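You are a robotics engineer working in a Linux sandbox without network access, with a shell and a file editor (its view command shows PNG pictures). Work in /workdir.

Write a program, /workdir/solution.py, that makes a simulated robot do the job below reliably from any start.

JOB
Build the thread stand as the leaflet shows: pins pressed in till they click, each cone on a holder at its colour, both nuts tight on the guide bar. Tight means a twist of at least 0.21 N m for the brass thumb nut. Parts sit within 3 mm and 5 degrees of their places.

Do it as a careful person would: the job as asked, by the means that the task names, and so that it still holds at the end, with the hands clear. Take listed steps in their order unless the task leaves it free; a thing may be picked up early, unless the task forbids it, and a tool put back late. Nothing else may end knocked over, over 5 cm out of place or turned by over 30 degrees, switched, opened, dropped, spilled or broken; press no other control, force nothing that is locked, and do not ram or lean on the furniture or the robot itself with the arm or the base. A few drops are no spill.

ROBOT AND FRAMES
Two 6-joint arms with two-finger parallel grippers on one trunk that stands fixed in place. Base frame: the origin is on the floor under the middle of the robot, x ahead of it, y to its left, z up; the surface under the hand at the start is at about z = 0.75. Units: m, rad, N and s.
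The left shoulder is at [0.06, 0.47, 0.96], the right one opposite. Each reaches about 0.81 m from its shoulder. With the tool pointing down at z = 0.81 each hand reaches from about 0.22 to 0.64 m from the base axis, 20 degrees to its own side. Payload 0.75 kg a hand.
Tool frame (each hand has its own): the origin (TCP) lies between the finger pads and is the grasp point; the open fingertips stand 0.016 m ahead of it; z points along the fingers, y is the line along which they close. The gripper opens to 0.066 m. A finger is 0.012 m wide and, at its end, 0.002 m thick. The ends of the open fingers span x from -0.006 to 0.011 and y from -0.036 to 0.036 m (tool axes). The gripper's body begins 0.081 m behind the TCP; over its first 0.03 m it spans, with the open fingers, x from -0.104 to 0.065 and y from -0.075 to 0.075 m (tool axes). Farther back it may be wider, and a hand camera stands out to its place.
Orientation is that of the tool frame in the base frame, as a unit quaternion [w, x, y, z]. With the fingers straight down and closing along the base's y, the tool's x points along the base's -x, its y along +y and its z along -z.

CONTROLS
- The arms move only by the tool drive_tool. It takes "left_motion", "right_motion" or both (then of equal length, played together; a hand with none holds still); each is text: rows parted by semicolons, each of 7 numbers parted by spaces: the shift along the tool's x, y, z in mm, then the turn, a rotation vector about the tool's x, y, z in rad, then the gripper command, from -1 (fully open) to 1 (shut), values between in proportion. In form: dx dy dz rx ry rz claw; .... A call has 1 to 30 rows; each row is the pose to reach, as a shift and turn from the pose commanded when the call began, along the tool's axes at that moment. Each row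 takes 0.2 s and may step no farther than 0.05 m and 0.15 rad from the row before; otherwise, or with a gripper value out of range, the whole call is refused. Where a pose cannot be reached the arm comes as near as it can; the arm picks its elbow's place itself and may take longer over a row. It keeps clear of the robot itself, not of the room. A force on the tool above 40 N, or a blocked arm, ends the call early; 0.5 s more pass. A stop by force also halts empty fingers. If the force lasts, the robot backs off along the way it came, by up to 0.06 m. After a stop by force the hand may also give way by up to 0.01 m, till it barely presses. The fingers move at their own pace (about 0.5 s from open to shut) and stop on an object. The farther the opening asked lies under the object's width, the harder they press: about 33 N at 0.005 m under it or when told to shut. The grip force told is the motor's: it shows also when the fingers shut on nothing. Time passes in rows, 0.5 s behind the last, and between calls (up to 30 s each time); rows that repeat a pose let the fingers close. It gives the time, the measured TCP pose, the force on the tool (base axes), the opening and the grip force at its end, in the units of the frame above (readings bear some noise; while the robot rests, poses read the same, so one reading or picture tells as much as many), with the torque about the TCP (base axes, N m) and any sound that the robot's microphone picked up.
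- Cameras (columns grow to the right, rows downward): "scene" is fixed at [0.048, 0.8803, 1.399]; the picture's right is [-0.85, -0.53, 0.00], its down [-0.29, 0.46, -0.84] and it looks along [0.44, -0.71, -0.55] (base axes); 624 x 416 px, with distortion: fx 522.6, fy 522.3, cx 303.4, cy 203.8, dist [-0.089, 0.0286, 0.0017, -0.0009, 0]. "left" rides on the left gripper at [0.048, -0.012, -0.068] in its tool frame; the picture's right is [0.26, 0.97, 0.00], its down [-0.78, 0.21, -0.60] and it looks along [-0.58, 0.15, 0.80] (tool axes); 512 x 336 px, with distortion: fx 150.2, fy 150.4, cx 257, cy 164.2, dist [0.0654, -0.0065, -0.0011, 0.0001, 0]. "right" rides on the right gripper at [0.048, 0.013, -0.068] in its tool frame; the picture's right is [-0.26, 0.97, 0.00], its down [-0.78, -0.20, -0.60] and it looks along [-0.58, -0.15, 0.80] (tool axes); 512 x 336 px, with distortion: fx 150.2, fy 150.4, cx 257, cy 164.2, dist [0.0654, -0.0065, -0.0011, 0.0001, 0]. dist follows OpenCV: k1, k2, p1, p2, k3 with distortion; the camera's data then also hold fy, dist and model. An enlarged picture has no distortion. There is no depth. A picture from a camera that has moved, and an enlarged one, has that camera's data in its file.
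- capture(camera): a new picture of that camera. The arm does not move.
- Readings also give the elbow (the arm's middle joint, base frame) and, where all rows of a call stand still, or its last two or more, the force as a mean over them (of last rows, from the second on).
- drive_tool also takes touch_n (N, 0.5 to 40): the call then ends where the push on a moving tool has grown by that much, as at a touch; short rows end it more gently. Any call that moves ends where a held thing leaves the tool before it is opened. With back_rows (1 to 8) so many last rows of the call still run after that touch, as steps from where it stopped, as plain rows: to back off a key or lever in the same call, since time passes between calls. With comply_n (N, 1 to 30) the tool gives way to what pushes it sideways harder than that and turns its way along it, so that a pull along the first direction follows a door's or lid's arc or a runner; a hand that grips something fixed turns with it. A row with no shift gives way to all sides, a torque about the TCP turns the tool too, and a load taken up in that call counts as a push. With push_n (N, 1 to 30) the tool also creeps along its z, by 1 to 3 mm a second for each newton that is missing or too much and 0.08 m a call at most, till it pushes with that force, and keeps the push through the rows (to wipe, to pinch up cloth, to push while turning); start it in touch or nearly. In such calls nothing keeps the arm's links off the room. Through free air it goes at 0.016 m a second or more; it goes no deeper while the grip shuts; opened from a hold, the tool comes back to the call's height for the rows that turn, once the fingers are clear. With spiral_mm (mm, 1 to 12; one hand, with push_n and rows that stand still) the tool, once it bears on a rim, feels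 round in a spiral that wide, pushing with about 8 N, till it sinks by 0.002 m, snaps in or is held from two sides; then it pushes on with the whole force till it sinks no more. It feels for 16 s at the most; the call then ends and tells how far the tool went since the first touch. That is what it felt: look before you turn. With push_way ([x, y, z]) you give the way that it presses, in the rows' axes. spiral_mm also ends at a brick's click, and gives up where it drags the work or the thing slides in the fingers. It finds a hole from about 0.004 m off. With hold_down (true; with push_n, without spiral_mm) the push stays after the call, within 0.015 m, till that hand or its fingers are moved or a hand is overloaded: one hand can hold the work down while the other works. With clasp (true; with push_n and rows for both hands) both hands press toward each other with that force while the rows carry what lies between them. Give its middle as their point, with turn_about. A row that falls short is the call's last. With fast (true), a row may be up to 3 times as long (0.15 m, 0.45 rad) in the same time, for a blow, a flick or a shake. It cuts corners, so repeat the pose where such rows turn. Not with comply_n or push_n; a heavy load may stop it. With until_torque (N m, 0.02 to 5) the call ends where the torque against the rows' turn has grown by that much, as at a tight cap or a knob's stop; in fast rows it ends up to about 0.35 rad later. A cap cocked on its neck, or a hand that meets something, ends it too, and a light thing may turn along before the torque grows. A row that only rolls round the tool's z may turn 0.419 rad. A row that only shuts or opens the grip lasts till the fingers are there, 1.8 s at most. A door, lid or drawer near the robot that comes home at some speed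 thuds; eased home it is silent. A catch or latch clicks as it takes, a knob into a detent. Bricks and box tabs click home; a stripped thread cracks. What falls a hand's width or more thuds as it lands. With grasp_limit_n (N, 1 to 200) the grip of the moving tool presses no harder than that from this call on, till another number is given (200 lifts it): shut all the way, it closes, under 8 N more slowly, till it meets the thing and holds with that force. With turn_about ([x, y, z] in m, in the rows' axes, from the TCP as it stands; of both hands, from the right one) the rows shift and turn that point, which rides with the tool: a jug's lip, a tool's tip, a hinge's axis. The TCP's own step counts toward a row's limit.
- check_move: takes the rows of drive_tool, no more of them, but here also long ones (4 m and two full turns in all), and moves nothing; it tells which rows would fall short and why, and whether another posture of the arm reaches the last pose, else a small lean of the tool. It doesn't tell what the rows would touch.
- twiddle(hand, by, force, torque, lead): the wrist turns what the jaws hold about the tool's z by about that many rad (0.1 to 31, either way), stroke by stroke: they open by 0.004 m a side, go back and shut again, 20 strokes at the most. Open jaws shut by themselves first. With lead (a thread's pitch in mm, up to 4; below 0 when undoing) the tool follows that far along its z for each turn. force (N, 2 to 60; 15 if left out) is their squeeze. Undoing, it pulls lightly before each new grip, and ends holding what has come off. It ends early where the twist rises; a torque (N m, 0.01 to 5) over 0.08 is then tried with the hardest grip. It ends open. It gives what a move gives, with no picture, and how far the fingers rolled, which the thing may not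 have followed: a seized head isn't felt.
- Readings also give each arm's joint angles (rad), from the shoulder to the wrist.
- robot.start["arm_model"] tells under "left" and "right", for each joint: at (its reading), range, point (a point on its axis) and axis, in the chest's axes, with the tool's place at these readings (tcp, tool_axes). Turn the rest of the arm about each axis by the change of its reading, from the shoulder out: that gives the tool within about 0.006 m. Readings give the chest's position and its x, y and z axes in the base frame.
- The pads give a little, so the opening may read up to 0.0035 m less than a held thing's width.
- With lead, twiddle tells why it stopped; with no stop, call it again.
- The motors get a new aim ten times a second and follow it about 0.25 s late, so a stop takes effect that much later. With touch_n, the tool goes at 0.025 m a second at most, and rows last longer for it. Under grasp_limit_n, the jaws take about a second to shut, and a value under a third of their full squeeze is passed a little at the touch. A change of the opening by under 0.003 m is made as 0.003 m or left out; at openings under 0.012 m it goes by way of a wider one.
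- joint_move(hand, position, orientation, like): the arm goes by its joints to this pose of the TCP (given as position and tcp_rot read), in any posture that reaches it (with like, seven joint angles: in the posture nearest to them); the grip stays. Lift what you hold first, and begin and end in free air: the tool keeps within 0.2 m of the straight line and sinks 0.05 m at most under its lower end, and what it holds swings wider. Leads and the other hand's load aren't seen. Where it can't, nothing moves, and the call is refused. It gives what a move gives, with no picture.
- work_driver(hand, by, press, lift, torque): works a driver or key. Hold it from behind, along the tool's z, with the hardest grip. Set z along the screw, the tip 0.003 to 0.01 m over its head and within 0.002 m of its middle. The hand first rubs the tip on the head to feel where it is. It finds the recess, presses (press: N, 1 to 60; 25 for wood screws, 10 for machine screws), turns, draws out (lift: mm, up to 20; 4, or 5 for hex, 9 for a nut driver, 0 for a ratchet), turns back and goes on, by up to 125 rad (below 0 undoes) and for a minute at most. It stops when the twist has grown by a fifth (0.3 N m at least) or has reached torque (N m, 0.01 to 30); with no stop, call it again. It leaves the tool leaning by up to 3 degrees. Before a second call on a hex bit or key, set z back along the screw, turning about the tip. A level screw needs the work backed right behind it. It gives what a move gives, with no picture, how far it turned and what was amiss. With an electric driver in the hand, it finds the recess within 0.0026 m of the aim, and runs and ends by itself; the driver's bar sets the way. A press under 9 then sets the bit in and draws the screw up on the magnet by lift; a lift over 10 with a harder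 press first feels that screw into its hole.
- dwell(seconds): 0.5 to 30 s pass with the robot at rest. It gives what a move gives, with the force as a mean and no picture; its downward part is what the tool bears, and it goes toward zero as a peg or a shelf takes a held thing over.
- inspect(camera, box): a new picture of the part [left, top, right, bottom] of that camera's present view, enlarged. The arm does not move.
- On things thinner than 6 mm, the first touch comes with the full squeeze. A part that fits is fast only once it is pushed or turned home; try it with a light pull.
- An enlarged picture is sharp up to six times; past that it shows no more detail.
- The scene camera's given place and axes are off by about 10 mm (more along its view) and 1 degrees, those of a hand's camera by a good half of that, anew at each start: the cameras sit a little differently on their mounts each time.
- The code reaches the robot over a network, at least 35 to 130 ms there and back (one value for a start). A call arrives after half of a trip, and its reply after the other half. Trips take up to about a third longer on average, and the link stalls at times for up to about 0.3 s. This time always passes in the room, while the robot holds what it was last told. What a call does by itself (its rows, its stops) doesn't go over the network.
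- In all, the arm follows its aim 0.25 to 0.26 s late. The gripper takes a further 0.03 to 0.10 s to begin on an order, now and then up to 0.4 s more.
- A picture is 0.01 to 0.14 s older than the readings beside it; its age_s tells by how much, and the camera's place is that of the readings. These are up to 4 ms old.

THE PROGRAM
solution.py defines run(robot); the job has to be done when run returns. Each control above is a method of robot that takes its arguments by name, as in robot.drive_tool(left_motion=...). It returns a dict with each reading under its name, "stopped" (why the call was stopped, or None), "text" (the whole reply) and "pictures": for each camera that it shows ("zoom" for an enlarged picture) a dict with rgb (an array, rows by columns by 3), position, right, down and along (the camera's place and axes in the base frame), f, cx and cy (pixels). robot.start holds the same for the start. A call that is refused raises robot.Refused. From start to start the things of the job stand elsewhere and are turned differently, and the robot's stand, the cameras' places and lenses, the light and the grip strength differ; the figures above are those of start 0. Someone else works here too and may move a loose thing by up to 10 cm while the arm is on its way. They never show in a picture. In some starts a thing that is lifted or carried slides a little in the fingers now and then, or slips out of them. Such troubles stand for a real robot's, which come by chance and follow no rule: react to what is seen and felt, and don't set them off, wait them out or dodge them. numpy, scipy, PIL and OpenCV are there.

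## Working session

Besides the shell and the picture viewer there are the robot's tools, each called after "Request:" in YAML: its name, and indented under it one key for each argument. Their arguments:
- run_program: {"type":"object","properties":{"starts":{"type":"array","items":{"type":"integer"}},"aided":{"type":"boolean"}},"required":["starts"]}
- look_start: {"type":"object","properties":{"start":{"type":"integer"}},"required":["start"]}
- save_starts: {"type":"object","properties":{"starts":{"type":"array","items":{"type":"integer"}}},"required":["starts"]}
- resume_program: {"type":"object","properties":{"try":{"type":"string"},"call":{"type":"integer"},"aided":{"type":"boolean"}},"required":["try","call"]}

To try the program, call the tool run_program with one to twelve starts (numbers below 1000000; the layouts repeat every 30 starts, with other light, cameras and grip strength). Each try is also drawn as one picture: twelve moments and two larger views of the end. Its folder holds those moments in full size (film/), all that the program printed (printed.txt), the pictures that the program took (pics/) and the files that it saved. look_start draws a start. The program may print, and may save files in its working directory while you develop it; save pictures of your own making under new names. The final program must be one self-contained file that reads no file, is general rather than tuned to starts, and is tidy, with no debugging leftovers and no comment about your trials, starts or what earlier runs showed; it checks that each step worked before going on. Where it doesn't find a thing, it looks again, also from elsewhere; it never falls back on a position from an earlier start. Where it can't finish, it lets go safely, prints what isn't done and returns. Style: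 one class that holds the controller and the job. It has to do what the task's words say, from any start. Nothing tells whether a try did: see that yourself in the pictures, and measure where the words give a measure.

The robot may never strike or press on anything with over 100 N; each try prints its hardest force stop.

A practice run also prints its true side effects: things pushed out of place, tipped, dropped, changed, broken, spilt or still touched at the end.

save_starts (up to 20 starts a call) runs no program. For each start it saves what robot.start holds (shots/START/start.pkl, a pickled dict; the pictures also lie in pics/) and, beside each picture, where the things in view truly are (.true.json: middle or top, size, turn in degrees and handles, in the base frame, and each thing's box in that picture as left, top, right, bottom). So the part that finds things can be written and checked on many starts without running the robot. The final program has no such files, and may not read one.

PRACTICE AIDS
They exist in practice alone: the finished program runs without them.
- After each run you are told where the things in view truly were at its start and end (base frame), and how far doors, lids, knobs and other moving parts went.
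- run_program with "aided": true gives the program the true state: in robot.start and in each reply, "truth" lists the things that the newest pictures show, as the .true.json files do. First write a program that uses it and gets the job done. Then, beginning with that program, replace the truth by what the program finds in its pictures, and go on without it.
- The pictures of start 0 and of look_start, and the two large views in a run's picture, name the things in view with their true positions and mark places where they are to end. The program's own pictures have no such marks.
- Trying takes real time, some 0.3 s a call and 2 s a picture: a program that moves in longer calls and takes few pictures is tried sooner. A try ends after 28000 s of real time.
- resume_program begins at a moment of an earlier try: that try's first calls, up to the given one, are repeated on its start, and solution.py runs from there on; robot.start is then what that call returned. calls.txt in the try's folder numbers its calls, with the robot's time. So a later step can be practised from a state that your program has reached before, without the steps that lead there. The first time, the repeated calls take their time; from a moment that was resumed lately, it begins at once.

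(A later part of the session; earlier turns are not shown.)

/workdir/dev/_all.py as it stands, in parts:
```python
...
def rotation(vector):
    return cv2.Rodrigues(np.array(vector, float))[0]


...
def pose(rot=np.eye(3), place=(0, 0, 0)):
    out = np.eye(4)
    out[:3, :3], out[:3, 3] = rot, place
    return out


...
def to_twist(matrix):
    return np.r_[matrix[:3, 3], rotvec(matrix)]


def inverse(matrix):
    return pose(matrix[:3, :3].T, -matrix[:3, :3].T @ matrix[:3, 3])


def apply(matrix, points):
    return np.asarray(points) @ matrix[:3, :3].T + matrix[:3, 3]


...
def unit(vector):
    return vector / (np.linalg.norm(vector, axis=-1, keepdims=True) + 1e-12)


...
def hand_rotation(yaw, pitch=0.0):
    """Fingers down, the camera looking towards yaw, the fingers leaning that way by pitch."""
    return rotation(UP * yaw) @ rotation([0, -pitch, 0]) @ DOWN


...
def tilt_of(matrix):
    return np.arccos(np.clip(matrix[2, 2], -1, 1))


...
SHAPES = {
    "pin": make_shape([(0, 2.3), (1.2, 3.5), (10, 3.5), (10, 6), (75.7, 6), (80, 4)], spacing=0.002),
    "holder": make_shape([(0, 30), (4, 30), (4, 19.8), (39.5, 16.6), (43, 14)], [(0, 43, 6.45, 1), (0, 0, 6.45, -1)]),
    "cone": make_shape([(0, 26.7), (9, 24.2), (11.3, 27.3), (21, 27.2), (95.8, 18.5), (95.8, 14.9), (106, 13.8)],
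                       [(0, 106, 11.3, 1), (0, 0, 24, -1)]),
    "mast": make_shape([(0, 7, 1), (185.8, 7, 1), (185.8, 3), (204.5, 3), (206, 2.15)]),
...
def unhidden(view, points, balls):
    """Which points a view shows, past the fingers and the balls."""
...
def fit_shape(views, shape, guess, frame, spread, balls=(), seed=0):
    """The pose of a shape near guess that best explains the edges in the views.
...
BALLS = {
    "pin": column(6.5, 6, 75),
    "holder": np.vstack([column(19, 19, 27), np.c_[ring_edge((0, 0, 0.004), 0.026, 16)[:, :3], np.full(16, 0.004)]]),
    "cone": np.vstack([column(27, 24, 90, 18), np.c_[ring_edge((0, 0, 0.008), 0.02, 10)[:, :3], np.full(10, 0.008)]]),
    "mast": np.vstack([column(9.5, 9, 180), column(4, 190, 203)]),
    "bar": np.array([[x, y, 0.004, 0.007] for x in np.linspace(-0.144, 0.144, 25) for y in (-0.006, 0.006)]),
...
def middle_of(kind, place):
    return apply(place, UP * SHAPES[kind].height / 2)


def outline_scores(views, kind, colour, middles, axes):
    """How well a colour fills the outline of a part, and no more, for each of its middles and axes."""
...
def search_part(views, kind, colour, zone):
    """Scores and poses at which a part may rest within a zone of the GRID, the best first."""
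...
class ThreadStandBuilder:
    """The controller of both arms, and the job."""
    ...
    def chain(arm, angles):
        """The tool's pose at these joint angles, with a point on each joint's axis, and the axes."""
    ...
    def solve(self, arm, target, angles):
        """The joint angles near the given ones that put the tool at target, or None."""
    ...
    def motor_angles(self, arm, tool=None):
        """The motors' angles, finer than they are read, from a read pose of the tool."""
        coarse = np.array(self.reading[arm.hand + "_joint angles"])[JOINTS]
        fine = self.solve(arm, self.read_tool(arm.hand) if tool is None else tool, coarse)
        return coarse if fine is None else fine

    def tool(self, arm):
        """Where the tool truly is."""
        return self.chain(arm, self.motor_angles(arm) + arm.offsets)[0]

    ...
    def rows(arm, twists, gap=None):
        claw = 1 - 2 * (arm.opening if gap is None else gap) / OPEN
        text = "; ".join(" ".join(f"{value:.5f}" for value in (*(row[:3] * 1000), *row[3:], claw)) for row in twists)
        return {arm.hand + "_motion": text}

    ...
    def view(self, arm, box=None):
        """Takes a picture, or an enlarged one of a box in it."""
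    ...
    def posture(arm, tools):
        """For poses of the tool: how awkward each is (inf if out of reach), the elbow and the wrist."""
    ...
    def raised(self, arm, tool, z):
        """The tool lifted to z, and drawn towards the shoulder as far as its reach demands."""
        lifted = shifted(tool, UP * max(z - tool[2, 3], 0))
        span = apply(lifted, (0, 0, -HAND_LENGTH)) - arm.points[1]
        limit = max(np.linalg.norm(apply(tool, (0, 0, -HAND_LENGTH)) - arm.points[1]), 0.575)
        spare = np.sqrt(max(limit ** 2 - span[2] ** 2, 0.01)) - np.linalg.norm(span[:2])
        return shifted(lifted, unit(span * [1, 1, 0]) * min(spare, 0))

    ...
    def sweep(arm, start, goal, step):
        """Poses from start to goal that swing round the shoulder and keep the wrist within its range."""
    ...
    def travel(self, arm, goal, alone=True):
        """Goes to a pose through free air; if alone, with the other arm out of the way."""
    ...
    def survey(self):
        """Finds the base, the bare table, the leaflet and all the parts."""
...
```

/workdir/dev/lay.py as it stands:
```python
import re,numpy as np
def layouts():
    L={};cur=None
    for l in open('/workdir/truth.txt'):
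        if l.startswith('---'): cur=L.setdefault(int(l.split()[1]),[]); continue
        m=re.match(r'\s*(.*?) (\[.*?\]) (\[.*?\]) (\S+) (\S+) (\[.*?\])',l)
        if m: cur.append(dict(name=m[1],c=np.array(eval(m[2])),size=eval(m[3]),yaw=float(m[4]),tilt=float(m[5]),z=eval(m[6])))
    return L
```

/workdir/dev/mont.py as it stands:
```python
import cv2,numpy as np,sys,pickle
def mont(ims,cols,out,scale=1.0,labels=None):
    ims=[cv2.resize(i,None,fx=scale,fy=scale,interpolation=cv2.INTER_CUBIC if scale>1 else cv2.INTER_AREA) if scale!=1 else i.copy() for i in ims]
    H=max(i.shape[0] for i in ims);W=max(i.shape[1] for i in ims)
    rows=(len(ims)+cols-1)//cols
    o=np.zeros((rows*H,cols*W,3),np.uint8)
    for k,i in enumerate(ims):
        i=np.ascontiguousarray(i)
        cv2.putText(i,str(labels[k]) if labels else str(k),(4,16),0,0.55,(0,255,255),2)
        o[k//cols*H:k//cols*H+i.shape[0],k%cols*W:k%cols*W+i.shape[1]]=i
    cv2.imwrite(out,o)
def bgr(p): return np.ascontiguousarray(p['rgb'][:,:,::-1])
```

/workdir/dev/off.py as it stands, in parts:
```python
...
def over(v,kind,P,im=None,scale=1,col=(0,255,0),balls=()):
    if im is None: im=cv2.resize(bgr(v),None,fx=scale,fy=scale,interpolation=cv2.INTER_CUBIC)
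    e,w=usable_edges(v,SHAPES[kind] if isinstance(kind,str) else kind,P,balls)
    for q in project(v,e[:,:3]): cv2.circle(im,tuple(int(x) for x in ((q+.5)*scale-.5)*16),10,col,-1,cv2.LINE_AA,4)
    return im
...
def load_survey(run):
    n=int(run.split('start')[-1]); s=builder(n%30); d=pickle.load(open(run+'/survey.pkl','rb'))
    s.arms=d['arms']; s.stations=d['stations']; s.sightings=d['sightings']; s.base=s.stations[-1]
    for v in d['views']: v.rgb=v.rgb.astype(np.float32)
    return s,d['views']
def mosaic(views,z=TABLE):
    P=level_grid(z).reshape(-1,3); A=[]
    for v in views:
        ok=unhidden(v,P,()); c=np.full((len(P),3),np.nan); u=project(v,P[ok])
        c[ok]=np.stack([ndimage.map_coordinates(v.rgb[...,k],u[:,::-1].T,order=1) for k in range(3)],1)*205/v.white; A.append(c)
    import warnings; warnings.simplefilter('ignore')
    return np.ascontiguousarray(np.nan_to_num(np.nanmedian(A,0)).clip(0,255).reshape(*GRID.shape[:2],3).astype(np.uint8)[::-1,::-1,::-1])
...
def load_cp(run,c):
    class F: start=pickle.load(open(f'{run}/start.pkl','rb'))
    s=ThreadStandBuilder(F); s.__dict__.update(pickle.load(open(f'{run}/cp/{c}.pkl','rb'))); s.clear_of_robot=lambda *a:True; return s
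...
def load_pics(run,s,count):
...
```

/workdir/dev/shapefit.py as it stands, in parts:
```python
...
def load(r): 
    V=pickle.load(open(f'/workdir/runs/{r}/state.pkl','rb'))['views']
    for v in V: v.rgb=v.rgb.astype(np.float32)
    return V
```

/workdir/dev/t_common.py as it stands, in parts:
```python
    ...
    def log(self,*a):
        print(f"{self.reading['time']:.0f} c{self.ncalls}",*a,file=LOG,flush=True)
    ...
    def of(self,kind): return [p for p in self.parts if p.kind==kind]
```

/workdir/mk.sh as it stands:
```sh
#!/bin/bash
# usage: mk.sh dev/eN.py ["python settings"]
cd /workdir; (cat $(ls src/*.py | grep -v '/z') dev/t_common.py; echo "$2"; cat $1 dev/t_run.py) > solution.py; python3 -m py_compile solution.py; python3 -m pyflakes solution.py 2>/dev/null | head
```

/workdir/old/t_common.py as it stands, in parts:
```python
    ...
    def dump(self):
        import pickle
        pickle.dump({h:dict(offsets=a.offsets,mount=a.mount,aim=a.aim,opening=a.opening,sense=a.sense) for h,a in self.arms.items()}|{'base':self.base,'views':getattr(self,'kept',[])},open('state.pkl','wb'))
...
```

View /workdir/v/a.png

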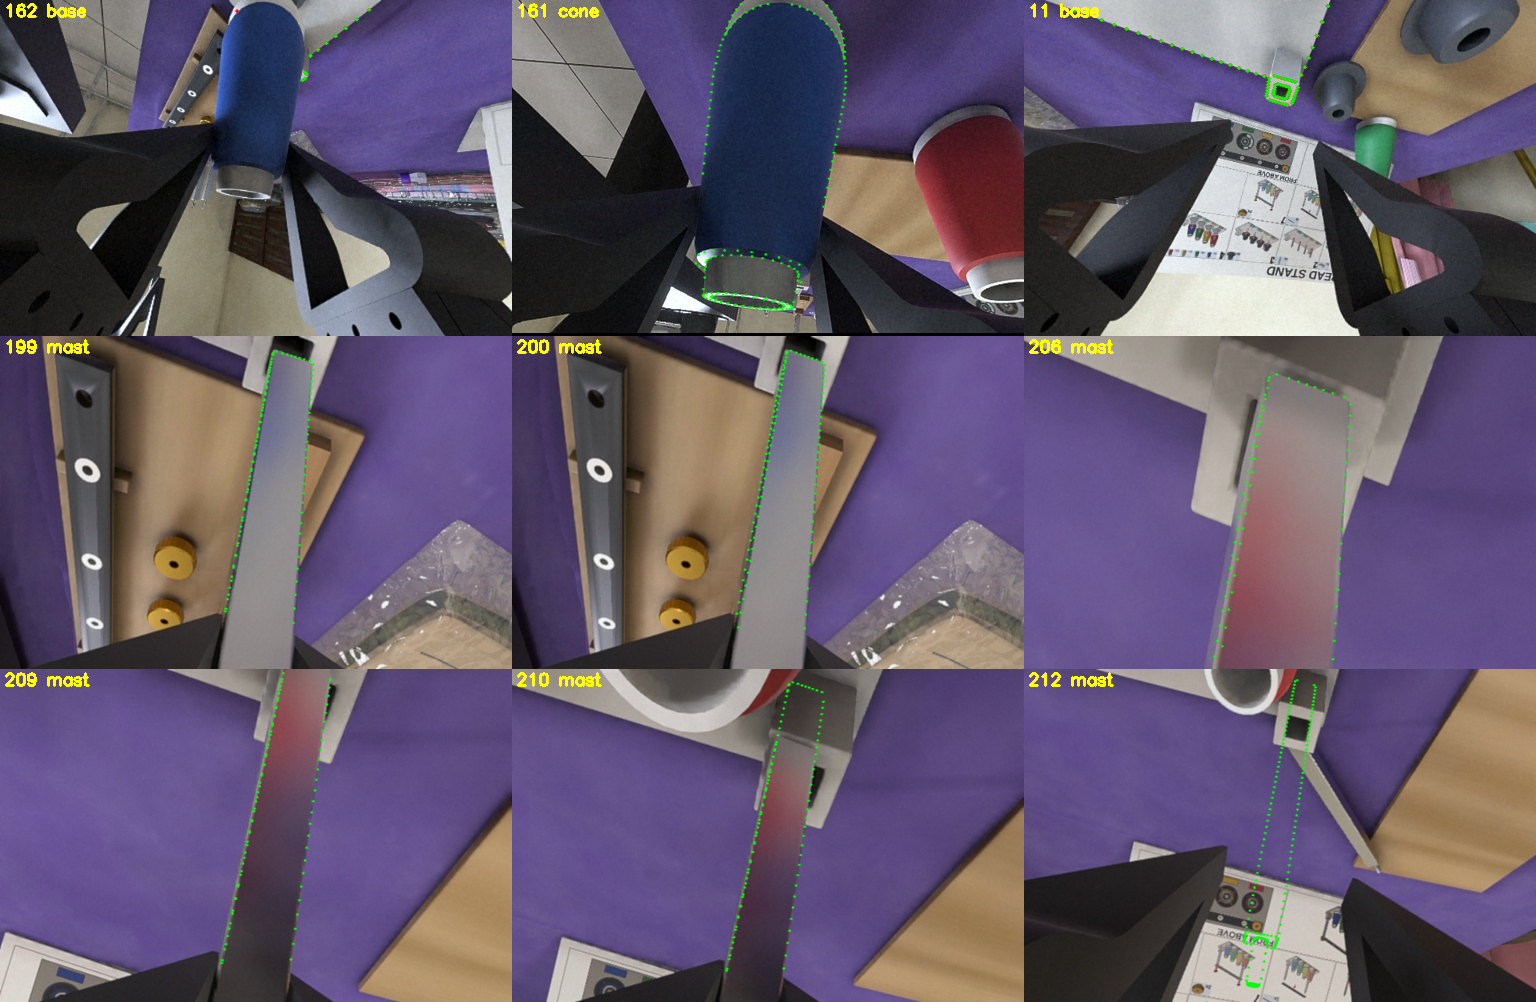

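```bash
cd /workdir; python3 -c "
import sys; sys.path.insert(0,'dev')
from lay import *
print([(n,round(t['c'][0],3),round(t['c'][1],2),round(t['yaw'])) for n,L in layouts().items() for t in L if 'bar' in t['name']])"; grep -B14 -A8 'sticks above' runs/038_start48/log.txt | cut -c1-130; grep 'travel' runs/038_start48/log.txt | sed -n 8,10p | cut -c1-90; cat > dev/o2.py <<'E'
from off import *
run='/workdir/runs/'+sys.argv[1]
c=min(int(f[:-4]) for f in os.listdir(run+'/cp') if f[0]!='i')
s=load_cp(run,c); V=load_pics(run,s,int(sys.argv[2]))
ims=[]
for v in [V[i] for i in eval(sys.argv[3])]:
    im=None
    for p in s.parts:
        if p.kind in('holder','cone'): im=over(v,p.kind,p.pose,im,1)
    ims.append(im)
mont(ims,3,'/workdir/v/a.png',1,[str(i) for i in eval(sys.argv[3])]); print(s.arms['left'].white)
E
cd dev; python3 o2.py 038_start48 9 'range(9)'
```

```text
[(0, np.float64(0.312), np.float64(-0.26), -91), (1, np.float64(0.248), np.float64(-0.36), -92), (2, np.float64(0.324), np.float64(-0.36), -89), (3, np.float64(0.329), np.float64(-0.42), -90), (4, np.float64(0.237), np.float64(-0.38), -83), (5, np.float64(0.226), np.float64(-0.41), -96), (6, np.float64(0.294), np.float64(-0.35), -96), (7, np.float64(0.225), np.float64(-0.42), -93), (8, np.float64(0.315), np.float64(-0.42), -82), (9, np.float64(0.269), np.float64(-0.36), -90), (10, np.float64(0.329), np.float64(-0.41), -92), (11, np.float64(0.283), np.float64(-0.2), -97), (12, np.float64(0.31), np.float64(-0.41), -94), (13, np.float64(0.287), np.float64(-0.37), -93), (14, np.float64(0.298), np.float64(-0.41), -91), (15, np.float64(0.252), np.float64(-0.24), -90), (16, np.float64(0.346), np.float64(-0.36), -89), (17, np.float64(0.267), np.float64(-0.27), -87), (18, np.float64(0.224), np.float64(-0.42), -96), (19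, np.float64(0.31), np.float64(-0.32), -86), (20, np.float64(0.219), np.float64(-0.32), -92), (21, np.float64(0.319), np.float64(-0.42), -99), (22, np.float64(0.347), np.float64(-0.44), -90), (23, np.float64(0.277), np.float64(-0.21), -90), (24, np.float64(0.334), np.float64(-0.43), -92), (25, np.float64(0.268), np.float64(-0.36), -92), (26, np.float64(0.323), np.float64(-0.45), -84), (27, np.float64(0.319), np.float64(-0.41), -90), (28, np.float64(0.243), np.float64(-0.43), -91), (29, np.float64(0.26), np.float64(-0.36), -88)]
558 c310     travel left [0.263 -0.109 0.884] [-58 16 -1] err [-2.0 -1.5 -2.5] [0.1 -0.0 -0.0] F [-1 5 0] gap 0.0328
558 c311       #117 base n 68 sh 0.82 mv [0.7 1.4 -2.0 0.2 -0.1 0.1]
558 c312       #118 holder [260.1 -110.9 846.7] ax [1.4 2.6] yaw -28 sh 0.71 n 96 st 1.5 mv [-1.0 -0.9 -0.9]
558 c312       #119 holder [260.1 -110.9 846.7] ax [1.4 2.7] yaw -28 sh 0.72 n 97 st 1.3 mv [-1.0 -0.9 -0.9]
559 c313     move err [-0.8 -0.4 1.3] [-0.1 0.3 -0.0] F [-4 12 -1] gap 0.0328
562 c314    peck 7.3 err [-0.0 -0.3 -7.3] [0.1 -0.0 -0.2] F [1 -1 2] gap 0.0328
562 c315       #120 holder [264.4 -107.8 827.3] ax [-0.1 -0.5] yaw -28 sh 0.71 n 96 st 0.6 mv [0.4 -0.2 0.7]
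562 c315       #121 holder [265.4 -107.1 827.5] ax [-1.5 -1.5] yaw -28 sh 0.64 n 86 st 1.0 mv [1.4 0.5 0.8]
565 c316     move err [1.0 -1.7 4.3] [-0.1 -0.1 0.0] F [0 -0 7] gap 0.0338
565 c317       #122 holder [265.1 -108.3 767.0] ax [-1.2 -0.9] yaw -27 sh 0.93 n 112 st 1.1 mv [-0.2 0.5 0.7]
566 c318     move err [1.0 -1.9 8.1] [-0.4 -0.1 0.2] F [-1 -1 16] gap 0.0338
566 c319       #123 holder [265.3 -108.8 766.3] ax [-0.2 -0.1] yaw -28 sh 0.90 n 109 st 0.5 mv [0.1 0.4 0.2]
568 c320     move err [1.3 -1.6 12.1] [-0.8 -0.2 0.2] F [-3 6 21] gap 0.0338
568 c321       #124 holder [265.3 -108.8 766.3] ax [-0.2 -0.1] yaw -28 sh 0.88 n 105 st 0.4 mv [-0.3 0.4 0.2]
568 c321 !! Setback a holder sticks above its seat
570 c322     move err [-1.3 1.4 -15.4] [0.8 0.4 -0.4] F [1 -1 -4] gap 0.0338
571 c323     travel left [0.265 -0.109 0.881] [-57 15 0] err [1.6 -1.5 3.7] [-0.3 -0.1 0.3] F [3 -10 -2] gap 0.0338
571 c324       #125 base n 64 sh 0.96 mv [-0.2 -1.1 0.6 -0.0 -0.1 -0.1]
571 c325       #126 holder [265.8 -109.5 851.6] ax [-0.8 1.4] yaw -27 sh 0.94 n 128 st 0.6 mv [0.2 -0.4 -0.0]
572 c326     move err [-0.2 0.4 -1.2] [0.2 0.1 -0.1] F [-4 12 -1] gap 0.0338
575 c327    peck 11.3 err [-1.6 2.5 -11.3] [0.4 0.1 0.2] F [-2 5 1] gap 0.0338
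575 c328       #127 holder [262.2 -105.4 825.0] ax [0.0 -0.5] yaw -26 sh 0.96 n 129 st 0.6 mv [-0.0 -0.0 -0.3]
578 c329     move err [-0.1 0.2 1.3] [0.1 -0.1 0.0] F [-0 4 7] gap 0.0338
34 c14     travel left [0.309 0.268 1.040] [77 6 -0] err [-0.2 -0.4 0.6] [0.1 0.1 -0.3] F 
38 c16     travel left [0.462 0.367 1.040] [9 6 0] err [2.0 0.8 0.8] [-0.1 -0.4 -0.0] F [-
43 c18     travel left [0.326 0.338 1.040] [-79 6 0] err [-1.3 0.5 -0.7] [-0.2 0.5 -0.1] F
[195.3086  187.15703 185.0375 ]
```

View /workdir/v/a.png

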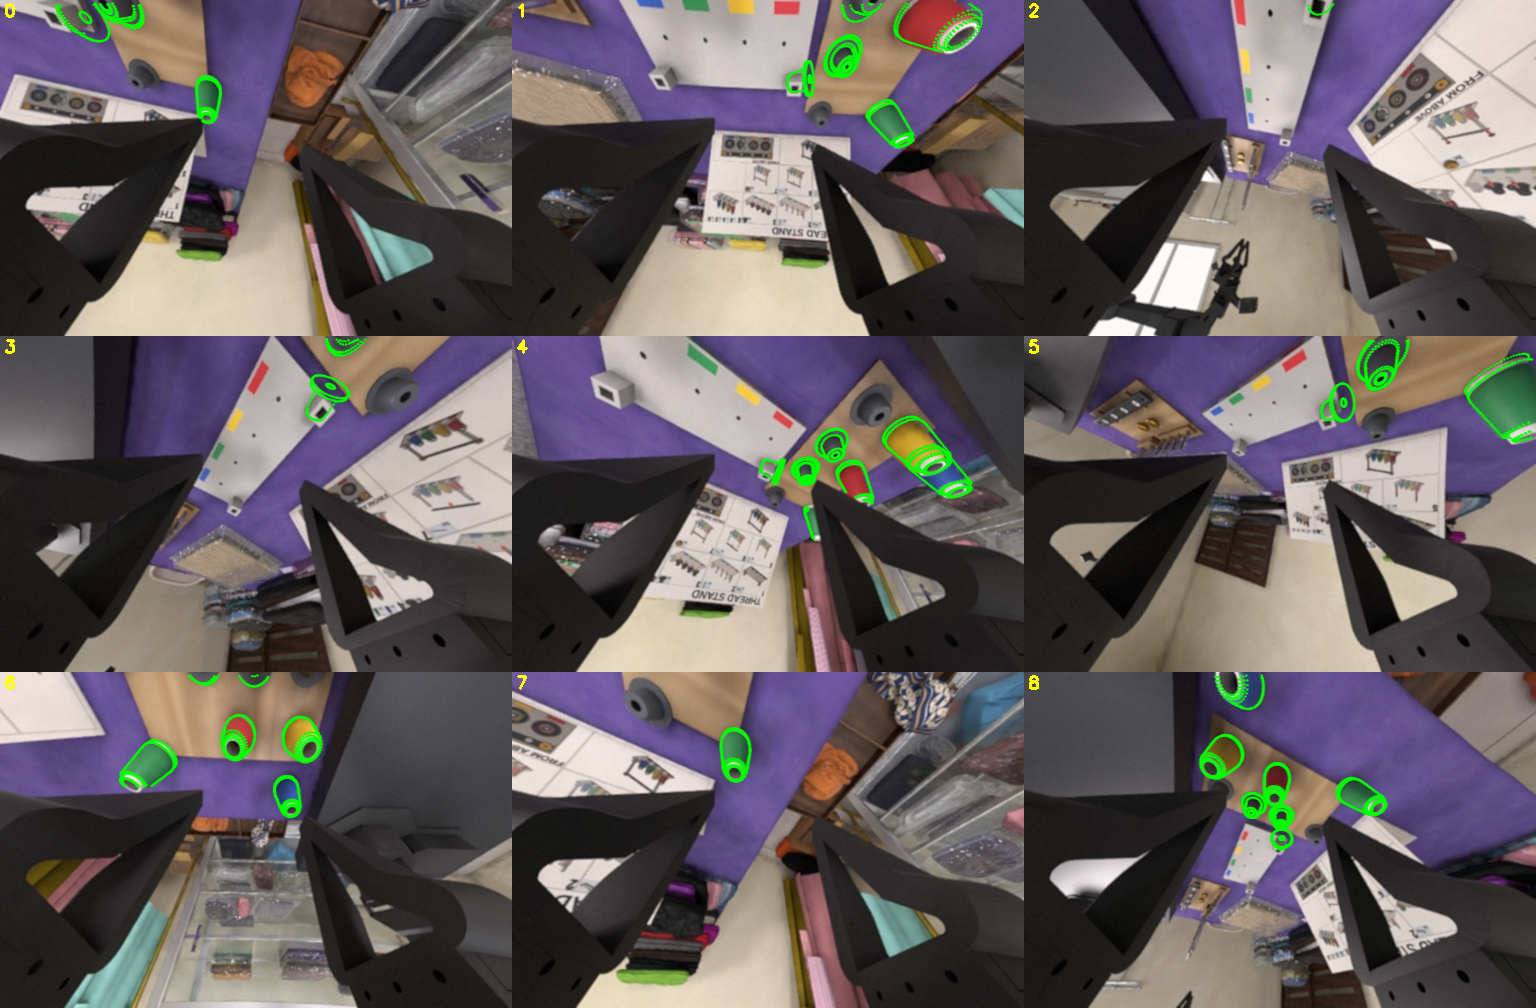

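```bash
cd /workdir; cat > dev/o3.py <<'E'
from off import *
import off,time
from lay import layouts
L=layouts(); _f=off.fit_shape
def fs(views,shape,guess,frame,spread,*a,**k):
    f=_f(views,shape,guess,frame,spread,*a,**k); kind=[k for k in SHAPES if SHAPES[k] is shape][0]; m=middle_of(kind,f.pose)
    t=min((t for t in L[n] if t['name'].endswith(kind)),key=lambda t:np.linalg.norm(t['c']-m))
    if f.share>0.62 or (abs(np.degrees(tilt_of(f.pose))-t['tilt'])<8 and np.linalg.norm(t["c"]-m)<.012): print(' ',kind,len(views),spread[3],f'sh {f.share:.2f} n {f.count:.0f} tilt {np.degrees(tilt_of(f.pose)):.0f}/{t["tilt"]:.0f} d {np.linalg.norm(t["c"]-m)*1000:.0f}',np.round(m,2))
    return f
off.fit_shape=fs
for r in sys.argv[1:]:
    run='/workdir/runs/'+r; n=int(r.split('start')[1])%30
    c=min(int(f[:-4]) for f in os.listdir(run+'/cp') if f[0]!='i')
    s=load_cp(run,c); V=load_pics(run,s,17)
    s.parts=[]; s.fixtures=[]; s.look_round=lambda:V; s.find_lost=lambda:0; print('start',r); s.survey()
    print([(p.kind,p.colour) for p in s.parts if p.pose is None])
cv2.imwrite('/workdir/v/a.png',np.hstack([mosaic(V),np.dstack([s.free*255,s.zone*120,s.zone*0]).astype(np.uint8)[::-1,::-1]]))
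E
cd dev; python3 o3.py 038_start48
```

```text
start 038_start48
  cone 3 0.02 sh 0.66 n 111 tilt 0/0 d 2 [0.35 0.27 0.81]
  cone 3 0.12 sh 0.62 n 104 tilt 2/0 d 1 [0.35 0.27 0.81]
  cone 3 0.02 sh 0.65 n 150 tilt 0/0 d 3 [0.24 0.27 0.81]
  cone 3 0.12 sh 0.64 n 149 tilt 1/0 d 3 [0.24 0.27 0.81]
  cone 3 0.12 sh 0.78 n 142 tilt 13/12 d 2 [0.51 0.32 0.81]
  cone 3 0.02 sh 0.60 n 114 tilt 0/0 d 3 [0.24 0.37 0.8 ]
  cone 3 0.12 sh 0.60 n 114 tilt 0/0 d 3 [0.24 0.37 0.8 ]
  holder 3 0.02 sh 0.78 n 120 tilt 0/0 d 0 [0.32 0.18 0.78]
  holder 3 0.12 sh 0.77 n 120 tilt 1/0 d 0 [0.32 0.18 0.78]
  holder 3 0.02 sh 0.67 n 159 tilt 1/0 d 3 [0.52 0.17 0.78]
  holder 3 0.12 sh 0.66 n 157 tilt 1/0 d 2 [0.52 0.17 0.78]
  holder 3 0.02 sh 0.81 n 112 tilt 0/0 d 2 [0.4  0.17 0.78]
  holder 3 0.12 sh 0.63 n 76 tilt 101/0 d 12 [0.32 0.18 0.77]
  holder 3 0.12 sh 0.68 n 79 tilt 115/0 d 5 [0.32 0.18 0.78]
[('cone', 'red'), ('cone', 'yellow'), ('cone', 'blue'), ('holder', 'grey'), ('holder', 'grey')]
```

```bash
cd /workdir; cat > dev/o4.py <<'E'
from off import *
import off,time
from lay import layouts
L=layouts(); rows=[]
def find(self, views, kind, colour, zone, count=1):
    tried=[]; out=[]
    for score, place in search_part(views, kind, colour, zone):
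        middle = middle_of(kind, place)
        if len(tried) == 3 + 3 * count: break
        if any(np.linalg.norm(middle - other) < 0.03 and axis @ place[:3, 2] > 0.75 for other, axis in tried): continue
        tried.append((middle, place[:3, 2]))
        near = [view for view in views if unhidden(view, apply(place, BALLS[kind][:, :3]), ()).all()]
        near.sort(key=lambda view: np.linalg.norm(view.pose[:3, 3] - middle))
        for tilt in (0.02, 0.12)[int(abs(place[2, 2]) < 0.9):]:
            f = fit_shape(near[:3], SHAPES[kind], place, pose(place=middle), (0.006, 0.006, 0.004, tilt, tilt, tilt))
            m=middle_of(kind,f.pose)
            each=[fit_shape([v],SHAPES[kind],f.pose,pose(place=m),(0.0015,0.0015,0.0015,.01,.01,.01)).share for v in near[:3]] if f.share>0.45 else [0]
            sc=outline_scores(views,kind,colour,m[None],f.pose[None,:3,2])[0]
            t=min((t for t in L[n] if t['name'].endswith(kind)),key=lambda t:np.linalg.norm(t['c']-m))
            ok=abs(np.degrees(tilt_of(f.pose))-t['tilt'])<7 and np.linalg.norm(t["c"]-m)<.014
            rows.append((r,kind,colour,ok,len(near),f.share,np.mean(each),np.min(each),score,sc,np.degrees(tilt_of(f.pose)),(SHAPES[kind].grid@f.pose[2,:3]).min()+f.pose[2,3]))
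            if ok and not any(np.linalg.norm((o-f.pose)[:3,3])<.03 for o in out): out.append(f.pose)
    return out
ThreadStandBuilder.find=find
for r in sys.argv[2:]:
    run='/workdir/runs/'+r; n=int(r.split('start')[1])%30
    if r[:3]=='035': s,V=load_survey(run)
    else:
        c=min(int(f[:-4]) for f in os.listdir(run+'/cp') if f[0]!='i')
        s=load_cp(run,c); V=load_pics(run,s,17)
    s.parts=[]; s.fixtures=[]; s.look_round=lambda:V; s.find_lost=lambda:0; s.survey()
    print(r,'missing',[(p.kind,p.colour) for p in s.parts if p.pose is None])
pickle.dump(rows,open(sys.argv[1],'wb'))
E
cd dev; (python3 o4.py /tmp/r1 038_start48 038_start32 035_start0 035_start3 &  python3 o4.py /tmp/r2 038_start36 038_start45 035_start11 037_start18; wait); python3 - <<'E'
import pickle,numpy as np
R=pickle.load(open('/tmp/r1','rb'))+pickle.load(open('/tmp/r2','rb'))
for kind in('cone','holder'):
    for ok in(1,0):
        A=np.array([r[4:] for r in R if r[1]==kind and r[3]==ok]); print(kind,ok,len(A))
        key=A[:,2]+0.3*A[:,5]; o=np.argsort(key)
        print(np.round(A[o[:5] if ok else o[-5:]],2))
E
```

```text
038_start36 missing [('holder', 'grey')]
038_start45 missing [('cone', 'red'), ('cone', 'yellow'), ('cone', 'green'), ('cone', 'blue'), ('holder', 'grey'), ('holder', 'grey'), ('holder', 'grey'), ('holder', 'grey')]
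035_start11 missing [('holder', 'grey')]
037_start18 missing [('cone', 'blue'), ('holder', 'grey')]
038_start48 missing []
038_start32 missing [('cone', 'red'), ('cone', 'green'), ('cone', 'blue'), ('holder', 'grey'), ('holder', 'grey')]
035_start0 missing []
035_start3 missing []
cone 1 44
[[3.   0.76 0.66 0.18 0.62 0.51 0.21 0.76]
 [6.   0.6  0.69 0.65 0.43 0.42 0.11 0.75]
 [3.   0.77 0.66 0.19 0.62 0.51 0.32 0.76]
 [6.   0.6  0.69 0.63 0.43 0.42 0.17 0.75]
 [7.   0.62 0.69 0.64 0.7  0.65 2.33 0.76]]
cone 0 179
[[ 6.    0.88  0.88  0.87  0.8   0.63  0.16  0.76]
 [ 6.    0.89  0.89  0.85  0.8   0.62  1.43  0.76]
 [ 5.    0.88  0.89  0.85  0.81  0.63  0.59  0.76]
 [ 5.    0.9   0.9   0.88  0.81  0.63  1.29  0.76]
 [ 8.    0.91  0.91  0.85  0.8   0.79 13.6   0.75]]
holder 1 46
[[2.   0.84 0.86 0.76 0.55 0.43 0.97 0.76]
 [2.   0.83 0.87 0.77 0.55 0.43 0.26 0.76]
 [2.   0.89 0.92 0.9  0.55 0.33 0.37 0.76]
 [2.   0.89 0.92 0.91 0.55 0.32 0.18 0.76]
 [8.   0.89 0.87 0.83 0.52 0.5  0.18 0.76]]
holder 0 94
[[  9.     0.58   0.61   0.44   0.57   0.52 113.18   0.75]
 [  9.     0.6    0.61   0.56   0.58   0.51  98.52   0.75]
 [  6.     0.63   0.63   0.54   0.55   0.52  98.94   0.75]
 [ 10.     0.92   0.92   0.86   0.6    0.51   0.3    0.76]
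 [ 10.     0.92   0.92   0.86   0.6    0.52   0.44   0.76]]
```

```bash
cd /workdir; cat > dev/e40.py <<'E'
def main(s,R,Lf):
    bar=s.of('bar')[0]; s.travel(R,pose(hand_rotation(1.4,0.2),(0.26,-0.42,0.95)))
    def ok(tool,gap):
        arm=R; angles, rows = s.motor_angles(arm) + arm.offsets, [np.zeros(6)]
        way = s.sweep(arm, s.tool(arm), s.raised(arm, tool, 1.0), 0.1)
        for target in (*way[::-3][::-1], tool):
            angles = s.solve(arm, target, angles)
            if angles is None: return 'ik'
            row = to_twist(inverse(arm.aim) @ s.chain(arm, angles - arm.offsets)[0])
            other_way = np.r_[row[:3], row[3:] - 2 * np.pi * unit(row[3:])]
            rows.append(min(row, other_way, key=lambda twist: np.linalg.norm(twist[3:] - rows[-1][3:])))
        t=s.robot.check_move(**s.rows(arm, rows[1:], gap))['text']; s.log(t); return "robot's body" not in t
    for y in (-0.42,-0.32):
      for yaw in (90,-90):
        for lean in (0,20):
          out=[]
          for roll in (0,12,24):
            def T(x):
                r=hand_rotation(np.radians(yaw),np.radians(lean)); r=rotation([0,np.radians(roll),0])@r; return pose(r,(x,y,0.78))
            lo,hi=0.18,0.26
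            for _ in range(5):
                m=(lo+hi)/2; r=ok(T(m),0.036)
                if r is True: hi=m
                else: lo=m
            out.append((round(hi*1000),round(s.posture(R,T(hi)[None])[0][0],1),round(T(0)[0,2],2)))
          print(y,yaw,lean,[f'{a} c{b} {c}' for a,b,c in out])
E
./mk.sh dev/e40.py; cat runs/038_start48/cp/index | tail -15 | head -3
```

```text
554 830.0 0.2563 0.0349 0.8904 0.3682 -0.4165 1.0792
584 871.2 0.3706 0.42 1.0776 0.3206 0.0453 0.9961
613 904.7 0.3703 0.4204 1.0781 0.3166 -0.2032 0.9797
```

Request:
resume_program:
  try: "038_start48"
  call: 613

```text
start 48: the program ran to its end; ended at 921 s after 121 calls; force stops 0; side effects: none; picture: runs/039_start48/film.png
truly, at the start (base frame, m): thread stand base middle [0.391, -0.046, 0.778], turned -89.0 degrees; cone holder middle [0.24, 0.175, 0.779], turned -90.0 degrees; red thread cone middle [0.347, 0.267, 0.811], turned -46.0 degrees; cone holder middle [0.32, 0.175, 0.779], turned -90.0 degrees; yellow thread cone middle [0.24, 0.265, 0.811], turned -90.0 degrees; cone holder middle [0.4, 0.175, 0.779], turned -90.0 degrees; green thread cone middle [0.516, 0.32, 0.807], turned 74.0 degrees; cone holder middle [0.517, 0.168, 0.779], turned -2.0 degrees; blue thread cone middle [0.244, 0.367, 0.803], turned 16.0 degrees; square mast middle [0.323, -0.5, 0.861], turned -96.0 degrees; square mast middle [0.316, -0.563, 0.861], turned -96.0 degrees; thread guide bar middle [0.224, -0.425, 0.772], turned -96.0 degrees; spool pin middle [0.343, -0.305, 0.8], turned -96.0 degrees; spool pin middle [0.339, -0.349, 0.8], turned -96.0 degrees; spool pin middle [0.334, -0.394, 0.8], turned -96.0 degrees; spool pin middle [0.329, -0.439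, 0.8], turned -96.0 degrees
truly, at the end (base frame, m): thread stand base middle [0.276, -0.071, 0.778], turned -88.0 degrees; cone holder middle [0.258, 0.036, 0.787], turned -3.0 degrees; red thread cone middle [0.258, 0.038, 0.823], turned -91.0 degrees; cone holder middle [0.268, -0.179, 0.787], turned -8.0 degrees; yellow thread cone middle [0.262, -0.035, 0.823], turned -115.0 degrees; cone holder middle [0.262, -0.035, 0.787], turned -162.0 degrees; green thread cone middle [0.264, -0.107, 0.823], turned -45.0 degrees; cone holder middle [0.264, -0.107, 0.787], turned -35.0 degrees; blue thread cone middle [0.266, -0.178, 0.823], turned 80.0 degrees; square mast middle [0.317, 0.066, 0.869], turned 92.0 degrees; square mast middle [0.328, -0.204, 0.869], turned -88.0 degrees; thread guide bar middle [0.224, -0.425, 0.772], turned -96.0 degrees; spool pin middle [0.258, 0.036, 0.796], turned -120.0 degrees; brass thumb nut middle [0.282, -0.381, 0.766], turned -96.0 degrees; brass thumb nut middle [0.276, -0.44, 0.766], turned -96.0 degrees; mast board middle [0.28, -0.431, 0.768], turned -96.0 degrees
resume ('038_start48', 613)
-0.42 90 0 ['248 c2.0 0.0', '227 c0.6 -0.21', '208 c0.3 -0.41']
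-0.42 90 20 ['248 c2.3 0.0', '230 c1.1 -0.2', '210 c0.6 -0.38']
-0.42 -90 0 ['245 c2.2 0.0', '227 c0.7 -0.21', '205 c0.4 -0.41']
-0.42 -90 20 ['238 c1.1 0.0', '220 c0.6 -0.2', '210 c0.4 -0.38']
-0.32 90 0 ['227 c0.7 0.0', '218 c0.1 -0.21', '205 c0.2 -0.41']
-0.32 90 20 ['225 c3.5 0.0', '215 c1.1 -0.2', '205 c0.5 -0.38']
-0.32 -90 0 ['227 c1.0 0.0', '215 c0.3 -0.21', '205 c0.3 -0.41']
-0.32 -90 20 ['230 c0.6 0.0', '218 c0.5 -0.2', '210 c0.4 -0.38']
done [4, 4, 4, 2, 0, 0] wall 21 cpu 2 sim 910.2
```

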